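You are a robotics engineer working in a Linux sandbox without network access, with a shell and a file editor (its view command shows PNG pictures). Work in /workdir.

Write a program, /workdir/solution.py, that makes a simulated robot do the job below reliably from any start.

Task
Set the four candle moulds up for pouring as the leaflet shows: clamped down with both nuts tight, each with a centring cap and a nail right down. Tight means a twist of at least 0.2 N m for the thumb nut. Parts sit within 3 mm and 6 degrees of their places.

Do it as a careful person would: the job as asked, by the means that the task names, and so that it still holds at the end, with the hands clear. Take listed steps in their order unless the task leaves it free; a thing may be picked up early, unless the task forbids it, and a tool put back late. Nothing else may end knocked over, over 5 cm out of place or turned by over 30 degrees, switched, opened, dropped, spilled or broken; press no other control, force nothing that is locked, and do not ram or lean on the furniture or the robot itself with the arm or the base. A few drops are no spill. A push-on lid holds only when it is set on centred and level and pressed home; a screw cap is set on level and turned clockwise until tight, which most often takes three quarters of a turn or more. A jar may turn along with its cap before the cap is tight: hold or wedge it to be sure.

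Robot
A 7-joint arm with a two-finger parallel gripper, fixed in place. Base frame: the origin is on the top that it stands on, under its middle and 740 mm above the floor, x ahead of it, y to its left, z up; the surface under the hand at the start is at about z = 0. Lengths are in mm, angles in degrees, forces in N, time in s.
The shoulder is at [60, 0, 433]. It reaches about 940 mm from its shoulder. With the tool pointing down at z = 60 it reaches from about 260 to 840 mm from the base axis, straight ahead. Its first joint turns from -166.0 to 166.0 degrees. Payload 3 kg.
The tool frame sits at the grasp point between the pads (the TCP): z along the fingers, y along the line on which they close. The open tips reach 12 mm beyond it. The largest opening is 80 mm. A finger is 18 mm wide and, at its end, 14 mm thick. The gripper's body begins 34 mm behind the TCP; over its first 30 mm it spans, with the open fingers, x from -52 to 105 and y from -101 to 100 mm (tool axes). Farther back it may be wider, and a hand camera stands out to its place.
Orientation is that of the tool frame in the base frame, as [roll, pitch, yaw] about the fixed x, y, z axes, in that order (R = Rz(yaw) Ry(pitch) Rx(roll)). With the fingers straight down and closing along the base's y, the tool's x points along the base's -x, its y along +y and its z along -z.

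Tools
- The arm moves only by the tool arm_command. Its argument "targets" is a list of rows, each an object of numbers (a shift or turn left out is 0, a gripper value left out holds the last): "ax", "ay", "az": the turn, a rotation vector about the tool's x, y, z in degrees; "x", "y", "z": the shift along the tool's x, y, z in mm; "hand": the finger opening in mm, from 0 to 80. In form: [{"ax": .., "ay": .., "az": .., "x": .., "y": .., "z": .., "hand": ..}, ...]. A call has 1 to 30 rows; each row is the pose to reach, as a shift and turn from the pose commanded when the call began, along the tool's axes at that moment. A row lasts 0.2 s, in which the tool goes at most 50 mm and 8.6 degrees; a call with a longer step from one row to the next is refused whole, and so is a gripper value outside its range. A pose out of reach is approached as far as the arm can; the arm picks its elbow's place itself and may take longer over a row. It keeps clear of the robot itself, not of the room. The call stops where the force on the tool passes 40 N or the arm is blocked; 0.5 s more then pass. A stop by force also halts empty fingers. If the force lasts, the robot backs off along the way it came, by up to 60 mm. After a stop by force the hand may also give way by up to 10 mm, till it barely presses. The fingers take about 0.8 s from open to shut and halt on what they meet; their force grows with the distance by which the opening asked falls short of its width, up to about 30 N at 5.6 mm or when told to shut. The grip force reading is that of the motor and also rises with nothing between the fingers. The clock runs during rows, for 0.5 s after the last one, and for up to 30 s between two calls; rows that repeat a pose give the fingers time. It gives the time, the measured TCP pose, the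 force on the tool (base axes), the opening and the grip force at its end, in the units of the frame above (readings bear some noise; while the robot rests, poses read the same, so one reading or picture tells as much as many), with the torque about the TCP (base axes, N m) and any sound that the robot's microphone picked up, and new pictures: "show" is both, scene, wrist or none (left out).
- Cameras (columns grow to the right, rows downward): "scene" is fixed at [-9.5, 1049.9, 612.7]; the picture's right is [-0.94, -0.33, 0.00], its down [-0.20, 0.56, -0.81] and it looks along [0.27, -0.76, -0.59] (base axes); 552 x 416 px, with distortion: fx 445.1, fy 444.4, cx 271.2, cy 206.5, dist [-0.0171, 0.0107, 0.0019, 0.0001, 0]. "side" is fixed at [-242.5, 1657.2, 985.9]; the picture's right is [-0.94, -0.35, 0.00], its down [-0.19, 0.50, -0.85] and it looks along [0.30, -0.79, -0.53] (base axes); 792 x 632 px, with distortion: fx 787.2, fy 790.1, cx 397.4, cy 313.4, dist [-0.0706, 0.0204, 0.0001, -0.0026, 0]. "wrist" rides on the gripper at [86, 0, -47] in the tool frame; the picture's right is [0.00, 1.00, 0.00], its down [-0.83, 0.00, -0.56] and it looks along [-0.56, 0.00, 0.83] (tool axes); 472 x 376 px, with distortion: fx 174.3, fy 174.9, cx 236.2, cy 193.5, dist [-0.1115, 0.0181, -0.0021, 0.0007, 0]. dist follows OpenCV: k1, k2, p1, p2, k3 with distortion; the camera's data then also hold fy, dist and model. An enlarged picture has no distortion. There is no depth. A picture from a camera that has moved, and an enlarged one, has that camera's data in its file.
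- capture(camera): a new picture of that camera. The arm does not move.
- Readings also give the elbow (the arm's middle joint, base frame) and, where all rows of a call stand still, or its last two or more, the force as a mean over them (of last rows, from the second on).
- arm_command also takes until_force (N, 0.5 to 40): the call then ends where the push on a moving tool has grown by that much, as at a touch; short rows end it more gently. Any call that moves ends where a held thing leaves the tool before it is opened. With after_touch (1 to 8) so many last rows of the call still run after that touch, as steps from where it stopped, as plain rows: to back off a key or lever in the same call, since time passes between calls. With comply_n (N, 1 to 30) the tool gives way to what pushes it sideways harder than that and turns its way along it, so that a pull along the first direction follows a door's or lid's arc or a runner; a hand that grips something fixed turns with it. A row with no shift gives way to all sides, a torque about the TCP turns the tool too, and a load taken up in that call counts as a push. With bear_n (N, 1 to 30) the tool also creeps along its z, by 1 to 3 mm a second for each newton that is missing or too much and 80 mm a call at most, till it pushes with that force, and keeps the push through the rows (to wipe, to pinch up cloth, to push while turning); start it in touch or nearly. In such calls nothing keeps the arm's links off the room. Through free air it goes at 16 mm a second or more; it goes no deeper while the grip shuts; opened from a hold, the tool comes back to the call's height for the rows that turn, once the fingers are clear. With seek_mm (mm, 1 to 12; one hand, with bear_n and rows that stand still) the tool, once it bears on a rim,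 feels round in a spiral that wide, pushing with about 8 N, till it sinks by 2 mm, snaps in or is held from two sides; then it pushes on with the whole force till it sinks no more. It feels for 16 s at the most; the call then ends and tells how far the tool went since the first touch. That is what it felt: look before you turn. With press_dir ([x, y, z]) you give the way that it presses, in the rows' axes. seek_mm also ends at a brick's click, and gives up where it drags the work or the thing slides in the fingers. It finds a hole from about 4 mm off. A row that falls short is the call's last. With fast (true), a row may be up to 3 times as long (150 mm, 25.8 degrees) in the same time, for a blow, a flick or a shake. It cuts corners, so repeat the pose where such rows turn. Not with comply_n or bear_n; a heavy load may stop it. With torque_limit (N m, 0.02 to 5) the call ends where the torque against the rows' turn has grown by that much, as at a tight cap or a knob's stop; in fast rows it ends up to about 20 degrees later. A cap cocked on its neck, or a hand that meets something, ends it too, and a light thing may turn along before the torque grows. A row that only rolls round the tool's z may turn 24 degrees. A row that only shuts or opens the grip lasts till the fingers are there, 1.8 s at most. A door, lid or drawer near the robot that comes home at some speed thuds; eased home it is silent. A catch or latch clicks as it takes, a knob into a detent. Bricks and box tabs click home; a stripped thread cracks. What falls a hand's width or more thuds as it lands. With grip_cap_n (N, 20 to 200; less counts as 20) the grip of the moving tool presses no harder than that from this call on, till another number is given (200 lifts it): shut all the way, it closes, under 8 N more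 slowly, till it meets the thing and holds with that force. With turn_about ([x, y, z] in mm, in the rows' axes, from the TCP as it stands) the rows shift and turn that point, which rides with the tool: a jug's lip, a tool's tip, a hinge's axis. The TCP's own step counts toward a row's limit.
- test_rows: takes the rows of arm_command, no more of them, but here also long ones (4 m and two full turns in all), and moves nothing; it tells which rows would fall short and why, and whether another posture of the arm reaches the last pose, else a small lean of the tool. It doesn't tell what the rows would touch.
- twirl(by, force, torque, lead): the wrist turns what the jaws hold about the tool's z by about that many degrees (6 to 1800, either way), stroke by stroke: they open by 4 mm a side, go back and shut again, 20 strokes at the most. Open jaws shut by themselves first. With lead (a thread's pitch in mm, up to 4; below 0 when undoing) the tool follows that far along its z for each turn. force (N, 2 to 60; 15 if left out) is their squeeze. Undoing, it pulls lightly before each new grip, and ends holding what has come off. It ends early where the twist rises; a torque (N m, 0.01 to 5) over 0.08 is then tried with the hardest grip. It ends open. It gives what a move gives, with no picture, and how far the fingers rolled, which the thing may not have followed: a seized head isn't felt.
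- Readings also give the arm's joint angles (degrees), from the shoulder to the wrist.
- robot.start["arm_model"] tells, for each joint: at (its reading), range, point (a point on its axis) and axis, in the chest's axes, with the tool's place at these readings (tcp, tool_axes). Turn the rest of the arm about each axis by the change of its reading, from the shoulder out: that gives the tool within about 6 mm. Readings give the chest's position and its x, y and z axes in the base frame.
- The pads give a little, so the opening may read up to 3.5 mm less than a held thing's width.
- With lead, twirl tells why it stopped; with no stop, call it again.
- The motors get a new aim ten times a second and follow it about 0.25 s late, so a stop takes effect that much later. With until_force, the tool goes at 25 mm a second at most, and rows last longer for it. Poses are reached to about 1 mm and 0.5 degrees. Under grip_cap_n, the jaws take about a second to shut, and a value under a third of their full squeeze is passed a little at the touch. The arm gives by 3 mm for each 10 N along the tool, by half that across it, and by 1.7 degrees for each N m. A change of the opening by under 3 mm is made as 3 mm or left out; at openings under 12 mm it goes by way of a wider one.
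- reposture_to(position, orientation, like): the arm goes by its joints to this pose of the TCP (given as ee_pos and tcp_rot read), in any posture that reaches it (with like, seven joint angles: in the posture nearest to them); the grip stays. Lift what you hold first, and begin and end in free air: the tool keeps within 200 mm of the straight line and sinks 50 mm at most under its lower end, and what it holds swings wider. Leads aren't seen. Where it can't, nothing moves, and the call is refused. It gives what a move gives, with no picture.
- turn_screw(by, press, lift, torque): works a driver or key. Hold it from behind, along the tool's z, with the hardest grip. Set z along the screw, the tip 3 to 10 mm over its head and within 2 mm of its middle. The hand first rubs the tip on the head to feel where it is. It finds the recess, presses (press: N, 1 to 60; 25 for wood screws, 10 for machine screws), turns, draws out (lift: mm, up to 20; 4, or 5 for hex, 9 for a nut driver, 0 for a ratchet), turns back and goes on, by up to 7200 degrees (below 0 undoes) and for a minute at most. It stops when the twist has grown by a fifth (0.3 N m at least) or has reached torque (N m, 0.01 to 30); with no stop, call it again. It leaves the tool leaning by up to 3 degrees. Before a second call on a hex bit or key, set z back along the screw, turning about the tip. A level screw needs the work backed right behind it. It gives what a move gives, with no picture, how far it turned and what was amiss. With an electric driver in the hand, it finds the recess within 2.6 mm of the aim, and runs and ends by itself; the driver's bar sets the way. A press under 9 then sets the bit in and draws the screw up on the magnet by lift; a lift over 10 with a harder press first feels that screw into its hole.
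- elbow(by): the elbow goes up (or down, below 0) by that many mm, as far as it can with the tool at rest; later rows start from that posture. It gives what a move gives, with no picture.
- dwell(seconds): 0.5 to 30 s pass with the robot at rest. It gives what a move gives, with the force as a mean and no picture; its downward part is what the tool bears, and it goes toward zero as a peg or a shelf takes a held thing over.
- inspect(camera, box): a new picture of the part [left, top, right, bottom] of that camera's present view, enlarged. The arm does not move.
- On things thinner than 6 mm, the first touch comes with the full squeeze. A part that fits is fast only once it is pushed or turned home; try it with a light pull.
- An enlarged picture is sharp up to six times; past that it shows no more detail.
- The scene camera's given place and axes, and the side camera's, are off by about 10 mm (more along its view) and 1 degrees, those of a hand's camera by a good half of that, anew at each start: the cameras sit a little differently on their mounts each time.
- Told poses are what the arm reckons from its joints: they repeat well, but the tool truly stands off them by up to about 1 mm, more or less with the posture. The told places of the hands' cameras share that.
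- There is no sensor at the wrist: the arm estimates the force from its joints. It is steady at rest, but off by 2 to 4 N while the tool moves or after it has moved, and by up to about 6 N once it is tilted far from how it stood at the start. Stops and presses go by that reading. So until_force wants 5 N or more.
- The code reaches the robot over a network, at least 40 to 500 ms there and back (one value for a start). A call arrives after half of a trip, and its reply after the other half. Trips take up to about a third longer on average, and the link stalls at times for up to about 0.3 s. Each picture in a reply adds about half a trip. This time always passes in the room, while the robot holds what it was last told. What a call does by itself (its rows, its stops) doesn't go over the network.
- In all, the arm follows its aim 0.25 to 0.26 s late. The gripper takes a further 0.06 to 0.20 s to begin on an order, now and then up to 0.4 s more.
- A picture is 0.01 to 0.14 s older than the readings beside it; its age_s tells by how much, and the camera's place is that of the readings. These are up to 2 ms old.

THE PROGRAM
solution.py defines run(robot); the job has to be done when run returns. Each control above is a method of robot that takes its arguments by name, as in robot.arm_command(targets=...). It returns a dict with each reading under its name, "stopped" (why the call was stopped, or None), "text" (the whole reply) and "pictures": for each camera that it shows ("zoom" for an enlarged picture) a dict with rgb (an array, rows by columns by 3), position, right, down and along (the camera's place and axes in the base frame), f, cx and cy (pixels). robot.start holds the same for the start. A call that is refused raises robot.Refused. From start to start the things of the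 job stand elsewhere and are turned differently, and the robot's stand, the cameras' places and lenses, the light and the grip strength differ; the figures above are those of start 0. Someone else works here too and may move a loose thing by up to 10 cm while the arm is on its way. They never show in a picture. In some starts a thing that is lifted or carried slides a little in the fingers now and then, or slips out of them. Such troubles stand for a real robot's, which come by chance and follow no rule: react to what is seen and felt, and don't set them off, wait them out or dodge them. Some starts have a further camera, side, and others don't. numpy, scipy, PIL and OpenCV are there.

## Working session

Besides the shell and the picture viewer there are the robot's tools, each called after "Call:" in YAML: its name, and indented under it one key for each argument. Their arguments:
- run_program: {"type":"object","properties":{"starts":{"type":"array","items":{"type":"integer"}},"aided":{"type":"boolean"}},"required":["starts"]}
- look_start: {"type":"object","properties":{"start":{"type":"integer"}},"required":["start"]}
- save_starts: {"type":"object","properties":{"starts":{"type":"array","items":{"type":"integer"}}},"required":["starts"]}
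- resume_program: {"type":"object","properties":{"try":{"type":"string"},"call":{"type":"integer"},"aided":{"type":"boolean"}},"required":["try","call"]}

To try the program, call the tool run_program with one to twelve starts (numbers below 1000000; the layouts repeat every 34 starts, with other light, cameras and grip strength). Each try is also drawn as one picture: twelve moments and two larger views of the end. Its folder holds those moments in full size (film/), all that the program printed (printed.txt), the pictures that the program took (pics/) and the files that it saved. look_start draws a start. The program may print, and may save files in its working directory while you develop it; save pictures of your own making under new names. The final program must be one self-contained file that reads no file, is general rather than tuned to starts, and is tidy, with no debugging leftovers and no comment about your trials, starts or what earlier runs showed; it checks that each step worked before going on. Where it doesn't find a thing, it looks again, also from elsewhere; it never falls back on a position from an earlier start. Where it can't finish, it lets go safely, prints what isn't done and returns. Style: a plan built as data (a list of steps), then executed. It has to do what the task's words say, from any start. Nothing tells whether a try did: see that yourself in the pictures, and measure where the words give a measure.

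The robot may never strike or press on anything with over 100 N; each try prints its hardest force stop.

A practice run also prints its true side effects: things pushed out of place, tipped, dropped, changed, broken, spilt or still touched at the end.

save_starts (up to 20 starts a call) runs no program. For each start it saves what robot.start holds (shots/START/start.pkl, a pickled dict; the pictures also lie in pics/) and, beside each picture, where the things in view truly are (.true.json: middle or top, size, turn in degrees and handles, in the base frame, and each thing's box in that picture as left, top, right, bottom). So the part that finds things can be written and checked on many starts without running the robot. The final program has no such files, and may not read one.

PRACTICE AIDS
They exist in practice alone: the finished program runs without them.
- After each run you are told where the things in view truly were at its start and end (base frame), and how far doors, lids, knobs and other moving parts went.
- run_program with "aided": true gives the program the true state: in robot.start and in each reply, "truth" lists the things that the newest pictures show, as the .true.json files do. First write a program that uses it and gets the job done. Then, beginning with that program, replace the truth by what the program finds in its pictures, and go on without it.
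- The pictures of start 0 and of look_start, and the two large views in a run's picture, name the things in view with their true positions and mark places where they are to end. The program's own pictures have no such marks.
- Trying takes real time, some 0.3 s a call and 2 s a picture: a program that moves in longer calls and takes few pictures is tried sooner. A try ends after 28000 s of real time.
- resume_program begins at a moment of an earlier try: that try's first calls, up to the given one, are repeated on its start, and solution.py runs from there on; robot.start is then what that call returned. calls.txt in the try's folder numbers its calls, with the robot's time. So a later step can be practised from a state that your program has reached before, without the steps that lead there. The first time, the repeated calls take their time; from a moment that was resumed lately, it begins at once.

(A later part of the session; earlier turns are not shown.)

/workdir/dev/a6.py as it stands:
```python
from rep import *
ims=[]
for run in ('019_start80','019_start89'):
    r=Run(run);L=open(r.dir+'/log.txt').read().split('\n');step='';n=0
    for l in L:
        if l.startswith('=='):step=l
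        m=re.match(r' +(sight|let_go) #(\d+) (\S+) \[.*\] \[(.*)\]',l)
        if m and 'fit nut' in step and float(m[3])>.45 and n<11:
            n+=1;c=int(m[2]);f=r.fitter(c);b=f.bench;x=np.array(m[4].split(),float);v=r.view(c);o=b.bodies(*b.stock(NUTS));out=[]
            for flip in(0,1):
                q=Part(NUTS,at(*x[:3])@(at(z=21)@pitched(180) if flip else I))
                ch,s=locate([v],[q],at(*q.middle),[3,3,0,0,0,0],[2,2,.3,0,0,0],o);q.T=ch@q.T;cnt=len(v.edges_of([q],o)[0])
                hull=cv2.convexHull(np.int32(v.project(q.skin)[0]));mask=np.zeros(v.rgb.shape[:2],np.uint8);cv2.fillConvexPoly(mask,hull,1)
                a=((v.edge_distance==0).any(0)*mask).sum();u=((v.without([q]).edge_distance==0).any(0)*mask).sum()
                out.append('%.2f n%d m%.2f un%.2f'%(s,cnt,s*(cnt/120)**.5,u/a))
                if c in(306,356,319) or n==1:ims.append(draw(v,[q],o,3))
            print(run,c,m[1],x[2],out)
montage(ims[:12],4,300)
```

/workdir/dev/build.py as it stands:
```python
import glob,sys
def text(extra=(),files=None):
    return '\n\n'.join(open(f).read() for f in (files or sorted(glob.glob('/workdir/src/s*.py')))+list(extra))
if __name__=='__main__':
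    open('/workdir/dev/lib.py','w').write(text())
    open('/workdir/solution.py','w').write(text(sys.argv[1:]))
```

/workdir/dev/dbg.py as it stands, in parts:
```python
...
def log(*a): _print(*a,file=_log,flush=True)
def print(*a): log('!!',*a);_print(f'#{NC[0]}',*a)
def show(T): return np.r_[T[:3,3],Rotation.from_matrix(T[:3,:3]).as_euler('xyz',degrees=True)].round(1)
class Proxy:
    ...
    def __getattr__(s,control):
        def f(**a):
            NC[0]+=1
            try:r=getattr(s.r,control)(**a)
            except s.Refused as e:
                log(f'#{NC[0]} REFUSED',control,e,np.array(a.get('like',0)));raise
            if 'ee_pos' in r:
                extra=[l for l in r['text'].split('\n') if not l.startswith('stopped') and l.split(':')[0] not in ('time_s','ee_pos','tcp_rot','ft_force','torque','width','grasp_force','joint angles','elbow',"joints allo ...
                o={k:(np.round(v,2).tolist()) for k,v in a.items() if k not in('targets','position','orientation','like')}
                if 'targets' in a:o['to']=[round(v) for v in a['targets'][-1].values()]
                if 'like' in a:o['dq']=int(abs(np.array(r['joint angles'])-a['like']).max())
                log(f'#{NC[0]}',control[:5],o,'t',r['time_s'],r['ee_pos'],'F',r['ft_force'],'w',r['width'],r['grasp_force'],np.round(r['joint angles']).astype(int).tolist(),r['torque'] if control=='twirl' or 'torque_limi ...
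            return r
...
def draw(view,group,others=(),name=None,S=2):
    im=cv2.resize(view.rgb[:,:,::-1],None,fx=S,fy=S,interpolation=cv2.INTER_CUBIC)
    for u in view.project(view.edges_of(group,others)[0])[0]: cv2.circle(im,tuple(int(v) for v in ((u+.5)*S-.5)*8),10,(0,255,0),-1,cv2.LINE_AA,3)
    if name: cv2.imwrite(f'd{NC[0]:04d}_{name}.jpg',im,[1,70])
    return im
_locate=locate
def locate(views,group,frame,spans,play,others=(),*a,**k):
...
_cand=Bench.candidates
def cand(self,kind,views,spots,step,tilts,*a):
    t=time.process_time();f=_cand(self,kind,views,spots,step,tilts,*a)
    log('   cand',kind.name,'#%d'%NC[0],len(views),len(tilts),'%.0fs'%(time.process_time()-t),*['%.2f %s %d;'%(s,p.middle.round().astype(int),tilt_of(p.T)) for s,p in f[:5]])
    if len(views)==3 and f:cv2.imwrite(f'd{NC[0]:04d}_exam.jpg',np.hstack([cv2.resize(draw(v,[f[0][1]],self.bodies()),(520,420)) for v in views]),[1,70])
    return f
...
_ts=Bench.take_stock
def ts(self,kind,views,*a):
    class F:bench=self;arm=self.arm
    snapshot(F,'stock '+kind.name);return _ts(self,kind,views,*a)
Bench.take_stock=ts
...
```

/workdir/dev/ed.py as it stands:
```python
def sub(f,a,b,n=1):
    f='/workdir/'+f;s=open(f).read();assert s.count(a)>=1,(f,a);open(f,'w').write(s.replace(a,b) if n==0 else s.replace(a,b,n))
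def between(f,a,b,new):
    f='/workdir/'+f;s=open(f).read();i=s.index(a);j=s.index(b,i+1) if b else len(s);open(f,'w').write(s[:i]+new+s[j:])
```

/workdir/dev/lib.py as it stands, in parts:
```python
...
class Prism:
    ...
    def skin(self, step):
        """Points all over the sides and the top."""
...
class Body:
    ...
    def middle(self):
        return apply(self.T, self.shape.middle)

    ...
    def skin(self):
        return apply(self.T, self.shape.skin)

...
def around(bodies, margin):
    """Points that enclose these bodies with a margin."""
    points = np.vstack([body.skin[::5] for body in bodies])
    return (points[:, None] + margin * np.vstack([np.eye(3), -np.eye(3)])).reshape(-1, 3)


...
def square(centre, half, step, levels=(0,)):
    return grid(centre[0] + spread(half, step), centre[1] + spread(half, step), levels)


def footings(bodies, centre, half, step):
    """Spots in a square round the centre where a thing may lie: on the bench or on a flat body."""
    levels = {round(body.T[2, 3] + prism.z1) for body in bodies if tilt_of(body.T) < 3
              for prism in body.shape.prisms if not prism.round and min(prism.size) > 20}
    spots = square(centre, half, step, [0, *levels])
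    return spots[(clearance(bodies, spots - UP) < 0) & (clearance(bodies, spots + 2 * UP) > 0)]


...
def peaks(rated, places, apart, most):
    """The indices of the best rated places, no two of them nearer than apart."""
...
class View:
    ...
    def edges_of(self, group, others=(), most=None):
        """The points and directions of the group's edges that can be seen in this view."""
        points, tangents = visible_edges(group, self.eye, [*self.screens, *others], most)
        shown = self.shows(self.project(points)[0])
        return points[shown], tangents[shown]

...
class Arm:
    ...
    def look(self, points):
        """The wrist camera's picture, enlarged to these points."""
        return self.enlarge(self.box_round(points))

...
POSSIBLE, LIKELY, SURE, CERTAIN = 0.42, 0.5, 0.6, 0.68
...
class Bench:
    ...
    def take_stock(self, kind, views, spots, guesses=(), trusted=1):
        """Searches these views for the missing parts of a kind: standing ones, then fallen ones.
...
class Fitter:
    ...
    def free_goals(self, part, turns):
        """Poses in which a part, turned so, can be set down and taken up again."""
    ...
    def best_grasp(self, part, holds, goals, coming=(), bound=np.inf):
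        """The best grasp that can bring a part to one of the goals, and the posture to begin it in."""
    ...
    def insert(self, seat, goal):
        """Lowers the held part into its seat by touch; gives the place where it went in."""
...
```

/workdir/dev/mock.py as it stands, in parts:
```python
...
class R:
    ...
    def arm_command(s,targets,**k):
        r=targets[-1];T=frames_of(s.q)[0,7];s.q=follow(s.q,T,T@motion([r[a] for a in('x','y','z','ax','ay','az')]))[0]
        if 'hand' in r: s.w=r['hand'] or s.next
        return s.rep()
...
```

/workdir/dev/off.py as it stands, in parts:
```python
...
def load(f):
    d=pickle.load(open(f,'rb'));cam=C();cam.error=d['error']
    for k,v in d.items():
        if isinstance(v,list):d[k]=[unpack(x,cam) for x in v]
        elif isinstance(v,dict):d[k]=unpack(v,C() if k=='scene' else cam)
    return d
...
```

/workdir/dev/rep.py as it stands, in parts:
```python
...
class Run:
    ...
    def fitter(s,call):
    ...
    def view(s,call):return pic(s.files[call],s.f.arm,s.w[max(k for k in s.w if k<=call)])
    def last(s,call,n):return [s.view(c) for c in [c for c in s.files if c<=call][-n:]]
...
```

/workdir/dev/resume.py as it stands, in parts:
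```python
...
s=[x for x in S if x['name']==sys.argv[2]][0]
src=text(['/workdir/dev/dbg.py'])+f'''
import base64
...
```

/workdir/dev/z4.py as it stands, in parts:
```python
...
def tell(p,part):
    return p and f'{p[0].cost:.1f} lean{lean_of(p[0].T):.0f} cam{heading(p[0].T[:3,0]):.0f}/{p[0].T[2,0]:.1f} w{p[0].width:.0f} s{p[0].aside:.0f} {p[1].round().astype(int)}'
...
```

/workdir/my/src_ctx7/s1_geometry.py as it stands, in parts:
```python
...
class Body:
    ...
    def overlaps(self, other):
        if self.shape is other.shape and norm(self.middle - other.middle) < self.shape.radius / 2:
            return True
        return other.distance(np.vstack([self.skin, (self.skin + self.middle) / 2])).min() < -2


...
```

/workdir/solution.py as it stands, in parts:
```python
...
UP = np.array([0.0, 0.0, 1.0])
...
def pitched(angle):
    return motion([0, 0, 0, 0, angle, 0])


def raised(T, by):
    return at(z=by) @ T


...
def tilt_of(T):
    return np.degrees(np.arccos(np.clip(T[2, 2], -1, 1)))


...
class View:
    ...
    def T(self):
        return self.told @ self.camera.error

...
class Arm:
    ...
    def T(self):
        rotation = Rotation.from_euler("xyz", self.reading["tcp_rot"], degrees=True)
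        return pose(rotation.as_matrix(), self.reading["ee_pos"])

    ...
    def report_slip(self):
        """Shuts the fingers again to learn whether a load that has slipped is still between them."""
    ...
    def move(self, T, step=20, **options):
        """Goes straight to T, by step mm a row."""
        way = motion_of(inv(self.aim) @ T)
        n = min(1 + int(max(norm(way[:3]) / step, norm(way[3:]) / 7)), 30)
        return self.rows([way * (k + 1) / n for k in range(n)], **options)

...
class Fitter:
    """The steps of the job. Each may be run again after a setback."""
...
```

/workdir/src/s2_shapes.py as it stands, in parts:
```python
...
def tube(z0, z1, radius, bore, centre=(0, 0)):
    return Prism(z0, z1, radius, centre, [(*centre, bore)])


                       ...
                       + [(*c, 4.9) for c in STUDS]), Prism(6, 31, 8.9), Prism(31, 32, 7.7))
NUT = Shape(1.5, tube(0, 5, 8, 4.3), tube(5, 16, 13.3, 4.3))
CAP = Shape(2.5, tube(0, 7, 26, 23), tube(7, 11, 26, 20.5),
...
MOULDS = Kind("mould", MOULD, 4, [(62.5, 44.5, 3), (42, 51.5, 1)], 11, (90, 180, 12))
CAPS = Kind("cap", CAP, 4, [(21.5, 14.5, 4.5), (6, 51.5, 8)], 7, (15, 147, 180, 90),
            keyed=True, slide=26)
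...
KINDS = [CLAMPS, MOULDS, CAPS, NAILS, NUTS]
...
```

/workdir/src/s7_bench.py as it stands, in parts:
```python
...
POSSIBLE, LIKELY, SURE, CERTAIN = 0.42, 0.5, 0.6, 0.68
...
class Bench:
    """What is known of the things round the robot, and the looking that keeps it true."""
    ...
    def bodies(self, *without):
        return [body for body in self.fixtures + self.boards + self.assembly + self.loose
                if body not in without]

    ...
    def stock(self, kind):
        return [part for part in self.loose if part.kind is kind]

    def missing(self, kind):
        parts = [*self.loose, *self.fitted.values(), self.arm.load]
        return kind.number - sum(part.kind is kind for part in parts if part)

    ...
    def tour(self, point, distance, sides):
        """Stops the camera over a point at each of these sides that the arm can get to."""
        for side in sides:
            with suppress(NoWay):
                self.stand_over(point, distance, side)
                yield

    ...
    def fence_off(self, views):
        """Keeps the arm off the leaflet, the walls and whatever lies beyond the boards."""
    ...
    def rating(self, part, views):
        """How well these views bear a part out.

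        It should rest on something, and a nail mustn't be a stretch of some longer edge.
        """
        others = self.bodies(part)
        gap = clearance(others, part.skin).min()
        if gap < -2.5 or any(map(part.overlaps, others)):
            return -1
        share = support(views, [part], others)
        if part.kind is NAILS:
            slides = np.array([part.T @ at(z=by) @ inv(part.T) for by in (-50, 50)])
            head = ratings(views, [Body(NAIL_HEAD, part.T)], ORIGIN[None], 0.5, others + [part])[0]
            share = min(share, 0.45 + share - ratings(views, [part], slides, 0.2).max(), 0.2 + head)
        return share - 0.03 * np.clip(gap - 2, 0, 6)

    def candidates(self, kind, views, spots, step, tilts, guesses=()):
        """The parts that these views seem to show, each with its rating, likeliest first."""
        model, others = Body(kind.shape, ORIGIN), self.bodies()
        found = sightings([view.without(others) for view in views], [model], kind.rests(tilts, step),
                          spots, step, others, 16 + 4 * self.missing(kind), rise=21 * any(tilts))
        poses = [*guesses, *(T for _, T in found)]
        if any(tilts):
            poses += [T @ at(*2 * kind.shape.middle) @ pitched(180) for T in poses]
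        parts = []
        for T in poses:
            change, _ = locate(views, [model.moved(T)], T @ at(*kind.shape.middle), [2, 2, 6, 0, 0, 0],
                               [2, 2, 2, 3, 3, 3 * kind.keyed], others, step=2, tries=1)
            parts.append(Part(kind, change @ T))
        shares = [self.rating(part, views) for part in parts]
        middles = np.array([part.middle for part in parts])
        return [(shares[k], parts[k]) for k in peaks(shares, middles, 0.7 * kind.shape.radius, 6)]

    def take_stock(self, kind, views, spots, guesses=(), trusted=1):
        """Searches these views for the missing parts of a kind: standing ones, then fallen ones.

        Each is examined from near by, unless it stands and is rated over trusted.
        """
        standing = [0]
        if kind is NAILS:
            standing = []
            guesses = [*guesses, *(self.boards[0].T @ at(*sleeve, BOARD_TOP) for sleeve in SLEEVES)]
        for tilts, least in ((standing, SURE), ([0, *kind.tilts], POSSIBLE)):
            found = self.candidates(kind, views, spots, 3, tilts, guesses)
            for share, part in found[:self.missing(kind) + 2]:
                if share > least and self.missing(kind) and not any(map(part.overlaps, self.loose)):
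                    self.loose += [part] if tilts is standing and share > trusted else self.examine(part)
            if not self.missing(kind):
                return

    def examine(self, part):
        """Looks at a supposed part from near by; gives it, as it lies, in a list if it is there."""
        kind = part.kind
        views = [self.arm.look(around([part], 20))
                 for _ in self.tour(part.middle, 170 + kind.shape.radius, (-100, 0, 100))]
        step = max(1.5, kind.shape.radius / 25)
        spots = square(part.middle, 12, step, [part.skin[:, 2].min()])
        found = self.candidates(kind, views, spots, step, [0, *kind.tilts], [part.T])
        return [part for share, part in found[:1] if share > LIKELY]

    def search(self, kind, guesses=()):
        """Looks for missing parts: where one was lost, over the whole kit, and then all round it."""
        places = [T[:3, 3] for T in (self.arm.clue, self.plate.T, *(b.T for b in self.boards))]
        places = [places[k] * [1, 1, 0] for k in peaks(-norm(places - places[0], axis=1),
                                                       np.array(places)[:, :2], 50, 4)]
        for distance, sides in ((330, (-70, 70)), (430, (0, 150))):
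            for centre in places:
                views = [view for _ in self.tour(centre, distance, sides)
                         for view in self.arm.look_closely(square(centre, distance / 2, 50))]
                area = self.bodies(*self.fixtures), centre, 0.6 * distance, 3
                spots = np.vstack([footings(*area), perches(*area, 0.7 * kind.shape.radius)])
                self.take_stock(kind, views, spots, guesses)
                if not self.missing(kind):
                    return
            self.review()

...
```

View /workdir/my/b.png

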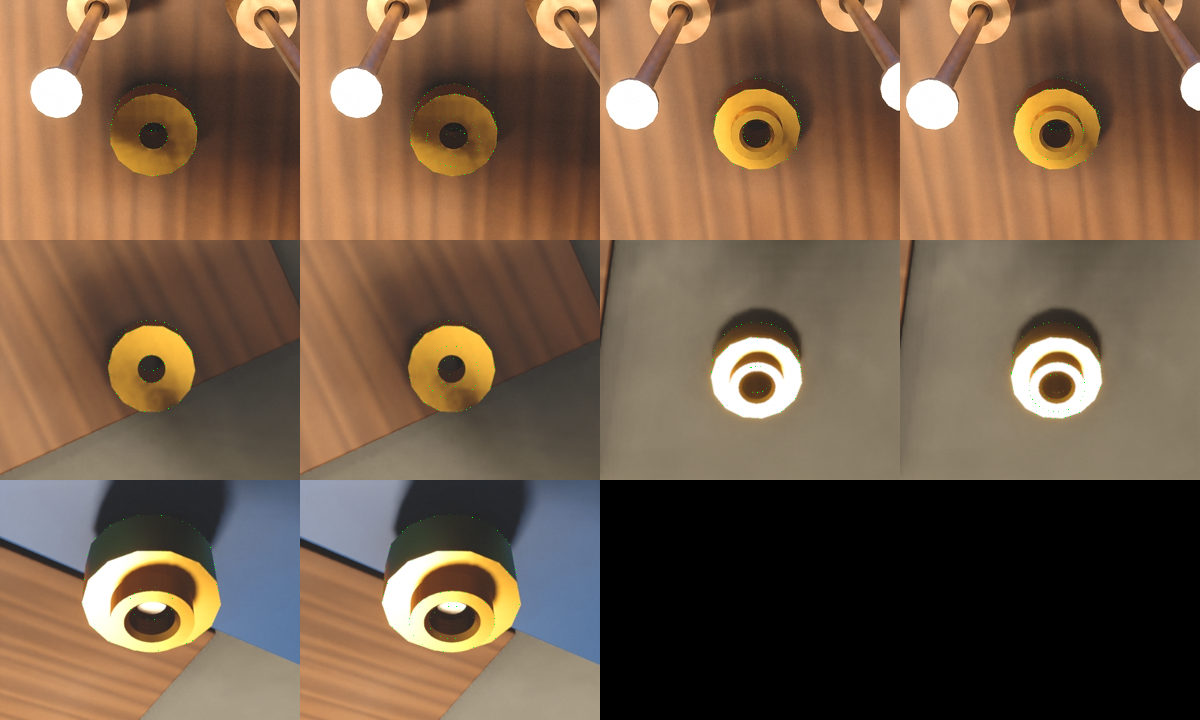

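```bash
cd /workdir && export OMP_NUM_THREADS=1 OPENBLAS_NUM_THREADS=1 && cat > /tmp/e.py <<'E'
import sys;sys.path.insert(0,'/workdir/dev')
from ed import *
sub('src/s2_shapes.py','tube(0, 5, 8, 4.3), tube(5','tube(0, 1, 8, 5.3), tube(1, 5, 8, 4.3), tube(5')
sub('src/s1_geometry.py','/ 2])).min() < -2','/ 2])).min() < -4')
sub('src/s7_bench.py','gap < -2.5 or','gap < -4 or')
sub('src/s7_bench.py','share - 0.03 * np.clip(gap - 2, 0, 6)','share - 0.03 * np.clip(abs(gap) - 1.5, 0, 6)')
sub('src/s7_bench.py','''        middles = np.array([part.middle for part in parts])
        return [(shares[k], parts[k]) for k in peaks(shares, middles, 0.7 * kind.shape.radius, 6)]
''','''        sizes = [sum(len(view.edges_of([part], others)[0]) for view in views) for part in parts]
        middles = np.array([part.middle for part in parts])
        best = peaks(shares * np.sqrt(sizes), middles, 0.7 * kind.shape.radius, 8)
        return [(shares[k], parts[k]) for k in sorted(best, key=lambda k: -shares[k])]
''')
E
python3 /tmp/e.py && python3 dev/build.py && (python3 dev/a5.py 0 & python3 dev/a5.py 1; wait); python3 dev/a6.py | cut -c13-
```

```text
019_start89 293 nut 30s 0.62 [135 589  10] 166; 0.40 [238 689  11] 65; 0.36 [309 690  11] 50; 0.23 [159 745  12] 127;
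019_start80 914 nail 53s 0.56 [344 527   9] 88; 0.33 [213 684  37] 133; 0.17 [236 718  56] 135; 0.09 [350 511  65] 136;
019_start89 303 nut 35s 0.70 [521 443  16] 70; 0.64 [137 588  10] 179; 0.36 [256 565  15] 91; 0.29 [266 706  12] 52;
019_start80 142 mould 37s 0.73 [334  85  35] 89; 0.31 [400  52  34] 89; 0.22 [205 -64  35] 85; 0.12 [378  87  39] 88;
019_start80 688 nut 7s 0.46 [244 361  51] 74; 0.31 [241 339  56] 88; 0.24 [236 346  74] 27; 0.16 [239 349  50] 110;
019_start80 924 nail 58s 0.63 [344 523  23] 102; 0.34 [235 698  26] 58; 0.30 [312 721  35] 133; 0.20 [317 682  39] 41;
019_start80 950 nail 5s 0.15 [263 151  35] 103; 0.14 [281 172  62] 115;
019_start80 301 nut 32s 0.71 [233 478  17] 179; 0.50 [371 398  33] 96; 0.44 [195 404  16] 91; 0.26 [215 405  14] 96;
019_start80 960 nail 88s 0.52 [350 505  50] 137; 0.33 [279 748  26] 58; 0.24 [291 792  44] 133; 0.21 [354 543  55] 46;
019_start80 148 mould 5s 0.82 [333  85  35] 89;
019_start80 763 nut 7s 0.49 [217 346  53] 12; 0.41 [210 360  36] 102; 0.33 [235 365  52] 101; 0.27 [222 368  52] 74;
019_start80 977 nail 4s 0.27 [510 363  34] 71; -1.00 [528 368   3] 59;
248 sight 8.8 ['0.83 n117 m0.82 un0.25', '0.45 n177 m0.55 un0.33']
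267 sight 8.8 ['0.76 n118 m0.75 un0.11', '0.42 n175 m0.51 un0.26']
280 let_go 75.7 ['0.86 n86 m0.73 un0.23', '0.42 n143 m0.46 un0.37']
284 sight 8.7 ['0.87 n116 m0.86 un0.12', '0.50 n175 m0.61 un0.28']
356 sight 8.7 ['0.54 n116 m0.53 un0.54', '0.68 n176 m0.83 un0.15']
370 let_go 71.0 ['0.66 n112 m0.64 un0.72', '0.78 n170 m0.93 un0.41']
374 sight 71.0 ['0.75 n112 m0.72 un0.61', '0.79 n171 m0.94 un0.30']
387 let_go 71.0 ['0.69 n112 m0.67 un0.63', '0.76 n170 m0.91 un0.29']
391 sight 71.0 ['0.76 n112 m0.74 un0.61', '0.80 n171 m0.95 un0.31']
404 let_go 70.9 ['0.73 n112 m0.70 un0.63', '0.78 n171 m0.93 un0.31']
408 sight 70.8 ['0.73 n112 m0.70 un0.61', '0.79 n171 m0.95 un0.29']
239 sight 9.1 ['0.80 n118 m0.79 un0.34', '0.49 n175 m0.59 un0.41']
258 sight 8.9 ['0.84 n117 m0.83 un0.05', '0.49 n175 m0.60 un0.19']
271 let_go 75.2 ['0.88 n104 m0.82 un0.25', '0.46 n163 m0.53 un0.43']
276 sight 12.2 ['0.10 n111 m0.09 un0.87', '0.11 n171 m0.13 un0.82']
306 sight -3.1 ['0.69 n115 m0.67 un0.51', '0.74 n174 m0.89 un0.24']
319 let_go 70.2 ['0.72 n112 m0.70 un0.64', '0.83 n167 m0.98 un0.30']
323 sight 70.3 ['0.76 n112 m0.73 un0.61', '0.82 n171 m0.98 un0.26']
338 let_go 71.1 ['0.72 n112 m0.69 un0.62', '0.86 n167 m1.01 un0.32']
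342 sight 71.0 ['0.74 n112 m0.71 un0.61', '0.84 n171 m1.01 un0.31']
355 let_go 70.6 ['0.73 n112 m0.71 un0.67', '0.84 n171 m1.01 un0.36']
359 sight 70.7 ['0.77 n112 m0.75 un0.62', '0.84 n171 m1.00 un0.30']
```

```bash
cd /workdir && grep -A12 "== make room" runs/019_start80/log.txt | cut -c1-200; grep "cal " runs/019_start80/log.txt; grep "cand cap" runs/019_start80/log.txt | head -2; sed -n '/== fit cap 4/,/== fit nail 1/p' runs/019_start80/log.txt | cut -c1-160 | head; cat dev/z4.py
```

```text
== make room round the plate #206
   grasp squar cap [192.  84.  20.] tilt 0 48 6s None
   grasp squar cap [192.  84.  20.] tilt 0 48 6s None
== fit clamp plate #206
   grasp squar clamp plate [382. 513.  24.] tilt 0 2 2s ('lean 0', [0.0, 0.0, 22.0, 180.0, 0.0, -90.0], 18, 0.0, '1.1')
#207 repos {'dq': 2} t 483.2 [413.2, 286.8, 160.1] F [-0.4, 0.1, -0.8] w 64.8 0.0 [43, 22, -3, 132, 1, 44, -156]   
#208 repos {'dq': 2} t 484.9 [381.8, 513.5, 140.3] F [-0.2, -1.3, 0.3] w 64.8 0.0 [64, 37, -6, 113, 7, 31, -125]   
#209 arm_c {'to': [0, 0, 0, 0, 0, 0, 31]} t 486.3 [382.7, 513.2, 140.5] F [-2.2, -2.2, 1.0] w 30.7 0.0 [64, 37, -6, 113, 7, 30, -125]   
   sight #210 0.91 [-0.5 -0.2  0.1 -0.1  0.1 -0.1] [381.7 512.7   8.3   0.2   0.2  88.2]
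#211 arm_c {'until_force': 9, 'to': [0, 0, 110, 0, 0, 0]} t 491.8 [381.7, 513.1, 30.1] F [-0.4, -1.9, -0.4] w 30.7 0.0 [62, 52, -4, 106, 8, 22, -126]   
#212 arm_c {'to': [0, 0, 0, 0, 0, 0, 0]} t 493.3 [381.6, 513.2, 30.3] F [-0.5, -1.7, -0.2] w 17.8 23.7 [62, 52, -4, 106, 8, 22, -126]   
#213 arm_c {'to': [-1, 0, -120, 0, 0, 0]} t 495.2 [381.6, 512.6, 149.9] F [-1.2, -1.0, -1.6] w 18.0 23.6 [64, 35, -6, 114, 7, 31, -125]   
   DROP 0
   cal [-2.14 -0.82 -1.8  -0.41  0.43 -1.05] [242.  252.9   0.    0.    0.   93.2] [0.9  0.93 0.84]
   cal [-2.19 -1.48 -1.55 -0.48  0.38 -0.82] [241.9 252.9   0.    0.    0.   92.9] [0.89 0.93 0.84 0.76 0.89 0.86 0.82 0.74 0.75 0.8 ]
   cand cap #41 16 1 19s 0.84 [291 -78  20] 0; 0.80 [192  84  20] 0; 0.79 [196 -80  20] 0; 0.78 [194   2  21] 0; 0.00 [289   4  17] 3;
   cand cap #817 8 1 9s 0.86 [291 -78  21] 0; 0.42 [205 218  80] 0; 0.20 [ 327 -185   14] 2; 0.20 [ 284 -184   12] 1; 0.00 [197  78  22] 0;
from mock import *
import mock
def world(k):
    r=R(k);f=Fitter(r);b=f.bench;t=json.load(open(f'shots/{k}/pics/000_scene.true.json'))['things']
    N=[x for x in t if x['name']=='long nail'];c=np.mean([n['centre'] for n in N],0);rack=at(c[0],c[1],0,N[0]['yaw'])@at(y=46)
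    Cs=[x for x in t if x['name']=='centring cap'];y=np.median([x['yaw'] for x in Cs])
    mid=np.median([apply(at(*x['centre'][:2],0,y),o) for x,o in zip(Cs,[(82,100,0),(0,100,0),(-82,100,0),(-82,5,0)])],0)
    b.boards=[Body(RACK,rack),Body(BOARD,at(*mid,y))];b.fence_off([])
    for x in t:
        if x['name']=='cooling plate':b.plate=Body(PLATE,at(*x['centre'][:2],0,x['yaw']))
        elif x['tilt']>5:b.loose.append(Part(KN[x['name']],at(*x['centre'][:2],0,yaw_of(rack)-90+(k%5-2)*5)@NUT.resting(pitched(x['tilt']))))
        else:b.loose.append(Part(KN[x['name']],at(*x['centre'][:2],x['foot_top_z'][0],x['yaw'])))
    return r,f
def advance(f,upto):
    b=f.bench
    for name,step,a in build_plan(b.plate):
        if name==upto:return a
        if step is Fitter.fit and a[0].name not in b.fitted:
            s=a[0];p=max(b.stock(s.kind),key=lambda p:norm(p.middle-SHOULDER));b.loose.remove(p);b.fitted[s.name]=Part(s.kind,b.plate.T@s.T)
def tell(p,part):
    return p and f'{p[0].cost:.1f} lean{lean_of(p[0].T):.0f} cam{heading(p[0].T[:3,0]):.0f}/{p[0].T[2,0]:.1f} w{p[0].width:.0f} s{p[0].aside:.0f} {p[1].round().astype(int)}'
if __name__=='__main__':
  for k in map(int,sys.argv[1:]):
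    r,f=world(k);b=f.bench
    for stage in ('make room round the plate','fit cap 1'):
        advance(f,stage)
        for cap in b.stock(CAPS):
            if norm((cap.middle-SHOULDER)[:2])<200:
                if stage[0]=='f' and b.plate.distance(cap.skin).min()>100:continue
                print(k,stage[:4],cap.middle[:2].round(),tell(f.best_grasp(cap,square_holds,f.free_goals(cap,[I])),cap),flush=True)
```

```bash
cd /workdir && export OMP_NUM_THREADS=1 OPENBLAS_NUM_THREADS=1 && cat > /tmp/e.py <<'E'
import sys;sys.path.insert(0,'/workdir/dev')
from ed import *
sub('src/s7_bench.py','for k in sorted(best, key=lambda k: -shares[k])]','for k in best if shares[k] > least]')
sub('src/s7_bench.py','spots, step, tilts, guesses=()):','spots, step, tilts, least, guesses):')
sub('src/s7_bench.py','"""The parts that these views seem to show, each with its rating, likeliest first."""','"""The parts that these views seem to show, with their ratings; the fullest fit is first."""')
sub('src/s7_bench.py','spots, 3, tilts, guesses)','spots, 3, tilts, least, guesses)')
sub('src/s7_bench.py','if share > least and self.missing(kind) and','if self.missing(kind) and')
between('src/s7_bench.py','        kind = part.kind\n        views = [self.arm.look(around([part], 20))','    def search(','''        kind, radius = part.kind, part.shape.radius
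        views = [self.arm.look(around([part], 15 + radius / 3))
                 for _ in self.tour(part.middle, 170 + radius, (-100, 0, 100))]
        step = max(1.5, radius / 25)
        area = part.middle, 6 + radius / 2, step
        spots = np.vstack([square(*area, [part.skin[:, 2].min()]), footings(self.bodies(), *area)])
        found = self.candidates(kind, views, spots, step, [0, *kind.tilts], LIKELY, [part.T])
        return [part for _, part in found[:1]]

''')
sub('dev/dbg.py','def cand(self,kind,views,spots,step,tilts,*a):','def cand(self,kind,views,spots,step,tilts,least,*a):')
sub('dev/dbg.py','f=_cand(self,kind,views,spots,step,tilts,*a)','f=_cand(self,kind,views,spots,step,tilts,.2,*a)')
sub('dev/dbg.py',''',[1,70])
    return f
Bench.cand''',''',[1,70])
    return [x for x in f if x[0]>least]
Bench.cand''')
E
python3 /tmp/e.py; python3 dev/build.py; cat > dev/a7.py <<'E'
from rep import *
from z4 import tell
r=Run('019_start80');f=r.fitter(206);b=f.bench;b.fences0=b.fences;b.fence_off([])
print(b.fitted.keys(),[(p.kind.name,p.middle.round()) for p in b.loose])
for m in b.stock(MOULDS):b.loose.remove(m)
cap=min(b.stock(CAPS),key=lambda c:norm(c.middle-(192,84,20)))
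print(tell(f.best_grasp(cap,square_holds,f.free_goals(cap,[I])),cap))
E
(python3 dev/a7.py & python3 dev/z4.py 12 21 0 15 13 29; wait)
```

```text
12 make [193.  84.] 7.5 lean55 cam151/0.8 w14 s0 [ 11  14  -4 166  36  56  -1]
dict_keys(['mould 1', 'mould 2', 'mould 3']) [('clamp plate', array([382., 513.,  24.])), ('cap', array([291., -78.,  20.])), ('cap', array([192.,  84.,  20.])), ('cap', array([196., -80.,  20.])), ('cap', array([194.,   2.,  21.])), ('nail', array([277., 584.,  58.])), ('nail', array([274., 494.,  58.])), ('nail', array([272., 450.,  58.])), ('nail', array([275., 539.,  58.])), ('nut', array([214., 433.,  17.])), ('nut', array([237., 569.,  17.])), ('mould', array([332.,  85.,  35.]))]
7.6 lean55 cam152/0.8 w14 s0 [ 11  14  -4 166  36  55  -1]
12 make [195.   2.] 8.2 lean25 cam1/-0.4 w14 s0 [-28  31  36 155 148 -29  39]
12 make [197. -80.] 6.4 lean45 cam-164/0.7 w14 s0 [-16   9   2 169 -29  47  -1]
12 fit  [193.  84.] None
21 make [187.  76.] 8.1 lean55 cam165/0.8 w14 s0 [ 16  15  -5 164  27  56  -1]
21 make [187.  -6.] 9.1 lean25 cam0/-0.4 w14 s0 [-30  30  35 157 147 -28  39]
21 make [187. -88.] 6.9 lean45 cam-165/0.7 w14 s0 [-17   8   0 170 -31  46  -1]
21 fit  [187.  76.] None
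0 make [200. 100.] 4.4 lean45 cam164/0.7 w14 s0 [ 25  10  -6 168  34  48   1]
0 make [198.  18.] 8.2 lean15 cam-1/-0.3 w14 s0 [  28   22  -34  162 -144  -18  -41]
15 make [209.  87.] 5.9 lean45 cam144/0.7 w14 s0 [ -4   9  12 170  42  45   3]
15 make [200.   6.] 7.7 lean55 cam174/0.8 w14 s0 [  3  16  -4 162   6  57  -1]
15 make [192. -76.] 7.2 lean45 cam-156/0.7 w14 s0 [-23   8  11 171 -37  47   1]
15 fit  [209.  87.] 7.3 lean55 cam144/0.8 w14 s0 [  1  15   2 165  39  55   1]
13 make [200. 128.] 7.7 lean8 cam16/-0.1 w14 s0 [  53   19  -27  159 -140  -15  -29]
13 make [201.  46.] 6.5 lean55 cam-179/0.8 w14 s0 [  8  16   2 161   8  58   1]
13 make [202. -36.] 7.0 lean15 cam1/-0.3 w14 s0 [-29  22  30 161 145 -19  35]
13 fit  [200. 128.] 10.7 lean55 cam151/0.8 w14 s-26 [ 15  14  -4 166  41  55  -1]
29 make [208. 106.] 4.0 lean45 cam178/0.7 w14 s0 [ 31  11  -8 164  25  50   1]
29 make [206.  24.] 6.9 lean15 cam-2/-0.3 w14 s0 [  27   22  -32  160 -145  -19  -37]
```

```bash
cd /workdir && export OMP_NUM_THREADS=1 OPENBLAS_NUM_THREADS=1 && cat > dev/drop.py <<'E'
DROPS={'fit mould 2':[35],'fit nut 1':[20,0],'fit nut 2':[40,10],'fit cap 2':[70],'fit nail 1':[10],'fit nail 2':[0,25]}
STEP=[''];LOST={};LOGT=[None]
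_plan=build_plan
def build_plan(p):
    P={e[0]:e for e in _plan(p)}
    return [P['fit '+n] for n in('mould 1','cap 1','nail 1','mould 2','nut 1','cap 2','nail 2','nut 2')]
_carry=Fitter.carry
def carry(self,goals):
    arm=self.arm
    if DROPS.get(STEP[0]) and tilt_of(arm.T@arm.load.T)<10:
        tilt=DROPS[STEP[0]].pop(0);log('   DROP',tilt)
        if tilt:arm.move(raised(arm.T,5)@pitched(tilt*(1 if arm.T[2,0]<.45 else -1)))
        arm.robot.arm_command(targets=[{'hand':arm.opening+12}])
        arm.report_slip()
    return _carry(self,goals)
Fitter.carry=carry
_missing=Bench.missing
Bench.missing=lambda self,kind:max(_missing(self,kind)-LOST.get(kind.name,0),0)
_attempt2=attempt
def attempt(f,name,step,a,**k):
    STEP[0]=name
    if name.startswith('fit'):
        kind,n=a[0].kind,name[-1];under={'cap':'mould','nail':'cap'}.get(kind.name)
        if under and f'{under} {n}' not in f.bench.fitted:return True
    ok=_attempt2(f,name,step,a,tries=6)
    if not ok:
        print('GAVE UP',name);_attempt2(f,'let go',Fitter.give_up,(),tries=2)
    return ok or name.startswith('fit ')
_search=Bench.search
def search(self,kind,*a):
    old=list(self.loose);_search(self,kind,*a)
    if self.missing(kind):print('LOST',kind.name);LOST[kind.name]=LOST.get(kind.name,0)+self.missing(kind)
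Bench.search=search
_stock=Bench.stock
def stock(self,kind):
    s=_stock(self,kind);t=[p for p in s if tilt_of(p.T)>5]
    return t if t and sys._getframe(1).f_code.co_name=='pick' else s
Bench.stock=stock
_exam=Bench.examine
def exam(self,part):
    r=_exam(self,part)
    try:
        t=TRUTH[0];t=t['things'] if isinstance(t,dict) else t
        log('   truth',[(x['name'],x['centre'],x.get('tilt')) for x in t if norm(np.array(x['centre'])-part.middle)<40])
    except Exception as e:log('   truth?',str(TRUTH[0])[:200])
    return r
Bench.examine=exam
E
python3 - <<'E'
import sys;sys.path.insert(0,'/workdir/dev')
from ed import *
sub('dev/dbg.py',"NC=[0]\n","NC=[0];TRUTH=[None]\n")
sub('dev/dbg.py',"            if 'ee_pos' in r:","            if r.get('truth'):TRUTH[0]=r['truth']\n            if 'ee_pos' in r:")
E
python3 dev/build.py dev/dbg.py dev/drop.py && python3 -c "import ast;ast.parse(open('solution.py').read())" && timeout 400 python3 dev/mock.py 5 | tail -3
```

```text
5 mo8 ca0?(5) caX? nu8 nu8 ca15 ca0(6) ca35 ca45(4) | <t cap 2:-134> 61 3058 138s
```

Call:
run_program:
  starts: [39,43]
  aided: true

```text
start 39: the program ran to its end; ended at 73 s after 41 calls; force stops 0; side effects: none; picture: runs/020_start39/film.png
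truly, at the start (base frame, mm): cooling plate middle [424.0, 76.0, 43.0], turned -134.0 degrees; single mould middle [343.0, -79.0, 43.0], turned -1.0 degrees; centring cap middle [284.0, -27.0, 21.0], turned -135.0 degrees; long nail middle [681.0, 294.0, 59.0], turned -133.0 degrees; single mould middle [293.0, -152.0, 43.0], turned -135.0 degrees; centring cap middle [226.0, -85.0, 21.0], turned -135.0 degrees; long nail middle [650.0, 261.0, 59.0], turned -133.0 degrees; single mould middle [419.0, -161.0, 43.0], turned -135.0 degrees; centring cap middle [168.0, -143.0, 21.0], turned -135.0 degrees; long nail middle [620.0, 227.0, 59.0], turned -133.0 degrees; single mould middle [361.0, -219.0, 43.0], turned -135.0 degrees; centring cap middle [235.0, -210.0, 21.0], turned -135.0 degrees; long nail middle [590.0, 194.0, 59.0], turned -133.0 degrees; clamp plate middle [714.0, 171.0, 25.0], turned -133.0 degrees; thumb nut middle [642.0, 330.0, 17.0], turned 138.0 degrees; thumb nut middle [530.0, 230.0, 17.0], turned 106.0 degrees
truly, at the end (base frame, mm): cooling plate middle [424.0, 76.0, 43.0], turned -134.0 degrees; single mould middle [343.0, -79.0, 43.0], turned -1.0 degrees; centring cap middle [284.0, -27.0, 21.0], turned -135.0 degrees; long nail middle [681.0, 294.0, 59.0], turned -133.0 degrees; single mould middle [293.0, -152.0, 43.0], turned -135.0 degrees; centring cap middle [226.0, -85.0, 21.0], turned -135.0 degrees; long nail middle [650.0, 261.0, 59.0], turned -133.0 degrees; single mould middle [419.0, -161.0, 43.0], turned -135.0 degrees; centring cap middle [168.0, -143.0, 21.0], turned -135.0 degrees; long nail middle [620.0, 227.0, 59.0], turned -133.0 degrees; single mould middle [361.0, -219.0, 43.0], turned -135.0 degrees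; centring cap middle [235.0, -210.0, 21.0], turned -135.0 degrees; long nail middle [590.0, 194.0, 59.0], turned -133.0 degrees; clamp plate middle [714.0, 171.0, 25.0], turned -133.0 degrees; thumb nut middle [642.0, 330.0, 17.0], turned 138.0 degrees; thumb nut middle [530.0, 230.0, 17.0], turned 106.0 degrees
#41 roxy(robot))
        ~~~~^^^^^^^^^^^^^^
  File "solution.py", line 1807, in run
    if not attempt(fitter, "find the parts", Fitter.survey, ()):
           ~~~~~~~^^^^^^^^^^^^^^^^^^^^^^^^^^^^^^^^^^^^^^^^^^^^^
  File "solution.py", line 1924, in attempt
    ok=_attempt2(f,name,step,a,tries=6)
  File "solution.py", line 1888, in attempt
    log('==',name,'#%d'%NC[0]);snapshot(f,name);return _attempt(f,name,*a,**k)
                                                       ~~~~~~~~^^^^^^^^^^^^^^^
  File "solution.py", line 1798, in attempt
    step(fitter, *arguments)
    ~~~~^^^^^^^^^^^^^^^^^^^^
  File "solution.py", line 1480, in survey
    self.bench.survey()
    ~~~~~~~~~~~~~~~~~^^
  File "solution.py", line 1329, in survey
    self.take_stock(kind, tiles, spots, trusted=SURE)
    ~~~~~~~~~~~~~~~^^^^^^^^^^^^^^^^^^^^^^^^^^^^^^^^^^
TypeError: ts() got an unexpected keyword argument 'trusted'

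start 43: the program ran to its end; ended at 54 s after 35 calls; force stops 0; side effects: none; picture: runs/020_start43/film.png
truly, at the start (base frame, mm): cooling plate middle [260.0, 210.0, 43.0], turned -90.0 degrees; single mould middle [321.0, 39.0, 43.0], turned -93.0 degrees; centring cap middle [226.0, 45.0, 21.0], turned -93.0 degrees; long nail middle [277.0, 545.0, 59.0], turned -92.0 degrees; single mould middle [316.0, -43.0, 43.0], turned -93.0 degrees; centring cap middle [221.0, -37.0, 21.0], turned -93.0 degrees; long nail middle [275.0, 500.0, 59.0], turned -92.0 degrees; single mould middle [415.0, 33.0, 43.0], turned -93.0 degrees; centring cap middle [216.0, -119.0, 21.0], turned -93.0 degrees; long nail middle [274.0, 455.0, 59.0], turned -92.0 degrees; single mould middle [411.0, -49.0, 43.0], turned -93.0 degrees; centring cap middle [311.0, -125.0, 21.0], turned -93.0 degrees; long nail middle [272.0, 410.0, 59.0], turned -92.0 degrees; clamp plate middle [382.0, 474.0, 25.0], turned -92.0 degrees; thumb nut middle [221.0, 543.0, 17.0], turned -8.0 degrees; thumb nut middle [211.0, 434.0, 17.0], turned -92.0 degrees
truly, at the end (base frame, mm): cooling plate middle [260.0, 210.0, 43.0], turned -90.0 degrees; single mould middle [321.0, 39.0, 43.0], turned -93.0 degrees; centring cap middle [226.0, 45.0, 21.0], turned -93.0 degrees; long nail middle [277.0, 545.0, 59.0], turned -92.0 degrees; single mould middle [316.0, -43.0, 43.0], turned -93.0 degrees; centring cap middle [221.0, -37.0, 21.0], turned -93.0 degrees; long nail middle [275.0, 500.0, 59.0], turned -92.0 degrees; single mould middle [415.0, 33.0, 43.0], turned -93.0 degrees; centring cap middle [216.0, -119.0, 21.0], turned -93.0 degrees; long nail middle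 [274.0, 455.0, 59.0], turned -92.0 degrees; single mould middle [411.0, -49.0, 43.0], turned -93.0 degrees; centring cap middle [311.0, -125.0, 21.0], turned -93.0 degrees; long nail middle [272.0, 410.0, 59.0], turned -92.0 degrees; clamp plate middle [382.0, 474.0, 25.0], turned -92.0 degrees; thumb nut middle [221.0, 543.0, 17.0], turned -8.0 degrees; thumb nut middle [211.0, 434.0, 17.0], turned -92.0 degrees
#35 roxy(robot))
        ~~~~^^^^^^^^^^^^^^
  File "solution.py", line 1807, in run
    if not attempt(fitter, "find the parts", Fitter.survey, ()):
           ~~~~~~~^^^^^^^^^^^^^^^^^^^^^^^^^^^^^^^^^^^^^^^^^^^^^
  File "solution.py", line 1924, in attempt
    ok=_attempt2(f,name,step,a,tries=6)
  File "solution.py", line 1888, in attempt
    log('==',name,'#%d'%NC[0]);snapshot(f,name);return _attempt(f,name,*a,**k)
                                                       ~~~~~~~~^^^^^^^^^^^^^^^
  File "solution.py", line 1798, in attempt
    step(fitter, *arguments)
    ~~~~^^^^^^^^^^^^^^^^^^^^
  File "solution.py", line 1480, in survey
    self.bench.survey()
    ~~~~~~~~~~~~~~~~~^^
  File "solution.py", line 1329, in survey
    self.take_stock(kind, tiles, spots, trusted=SURE)
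    ~~~~~~~~~~~~~~~^^^^^^^^^^^^^^^^^^^^^^^^^^^^^^^^^^
TypeError: ts() got an unexpected keyword argument 'trusted'
```

```bash
cd /workdir && sed -i 's/def ts(self,kind,views,\*a):/def ts(self,kind,views,*a,**k):/; s/return _ts(self,kind,views,\*a)/return _ts(self,kind,views,*a,**k)/' dev/dbg.py && python3 dev/build.py dev/dbg.py dev/drop.py && export OMP_NUM_THREADS=1 OPENBLAS_NUM_THREADS=1 && cat > dev/a8.py <<'E'
from rep import *
r=Run('019_start80');f=r.fitter(142);b=f.bench
V=iter(r.last(148,3));f.arm.look=lambda p:next(V);b.tour=lambda p,d,s:s
area=b.bodies(*b.fixtures),np.array([345,50,0]),100,3
b.take_stock(MOULDS,r.last(142,8),footings(*area));print([show(p.T) for p in b.stock(MOULDS)])
b.loose=[];b.fitted={};t=time.time()
tiles=[r.view(c) for c in r.files if c<=41][-20:];tiles=[v for k,v in enumerate(tiles) if k%5]
spots=np.vstack([footings(b.bodies(),x.middle,190,3) for x in b.boards])
for k in KINDS:b.take_stock(k,tiles,spots,trusted=SURE);print(k.name,[show(p.T).round(1) for p in b.stock(k)],time.time()-t)
E
python3 dev/a8.py
```

```text
[array([289.28,   4.2 ,   9.29,  -0.01,   0.14,   0.  ]), array([ 304.76,   66.96,   34.8 ,    0.32,  -89.81, -147.35])]
clamp plate [array([381.8, 512.8,   8.2,   0.2,   0. ,  88.2])] 37.85411262512207
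mould [array([289. ,   4.2,   9.3,  -0. ,   0.1,  -0. ]), array([287.1,  86.3,   9.1,   0.1,   0.1,  -4.1]), array([384.2,   6.6,   9.2,   0.1,  -0. ,  -4.1]), array([382.2,  88.6,   8.9,   0.2,   0.1,   0. ])] 54.156973123550415
cap [array([290.9, -77.8,   8.8,   0.3,   0.1,  91.3]), array([194.1,   2. ,   9.1,   0.2,   0.1,  91.1]), array([196. , -79.9,   8.9,   0.2,  -0.1,  91.6]), array([192.1,  84. ,   8.8,  -0.2,   0.1,  91.6])] 81.19507002830505
nail [array([274. , 494. ,   8.5,   0.8,  -0.3, -91.8]), array([276. , 539.1,   8.4,   1.1,  -0.2, -91.8]), array([277.2, 584. ,   8.4,   1. ,  -0.3, -91.8]), array([272.1, 449.2,   8.3,   0.5,  -0.1, -91.8])] 82.74653124809265
nut [array([236.5, 568.6,   8.8,   1.5,   0.1,  -4. ]), array([213.2, 432.8,   8.7,  -0.4,   0.3,  -4. ])] 95.15439224243164
```

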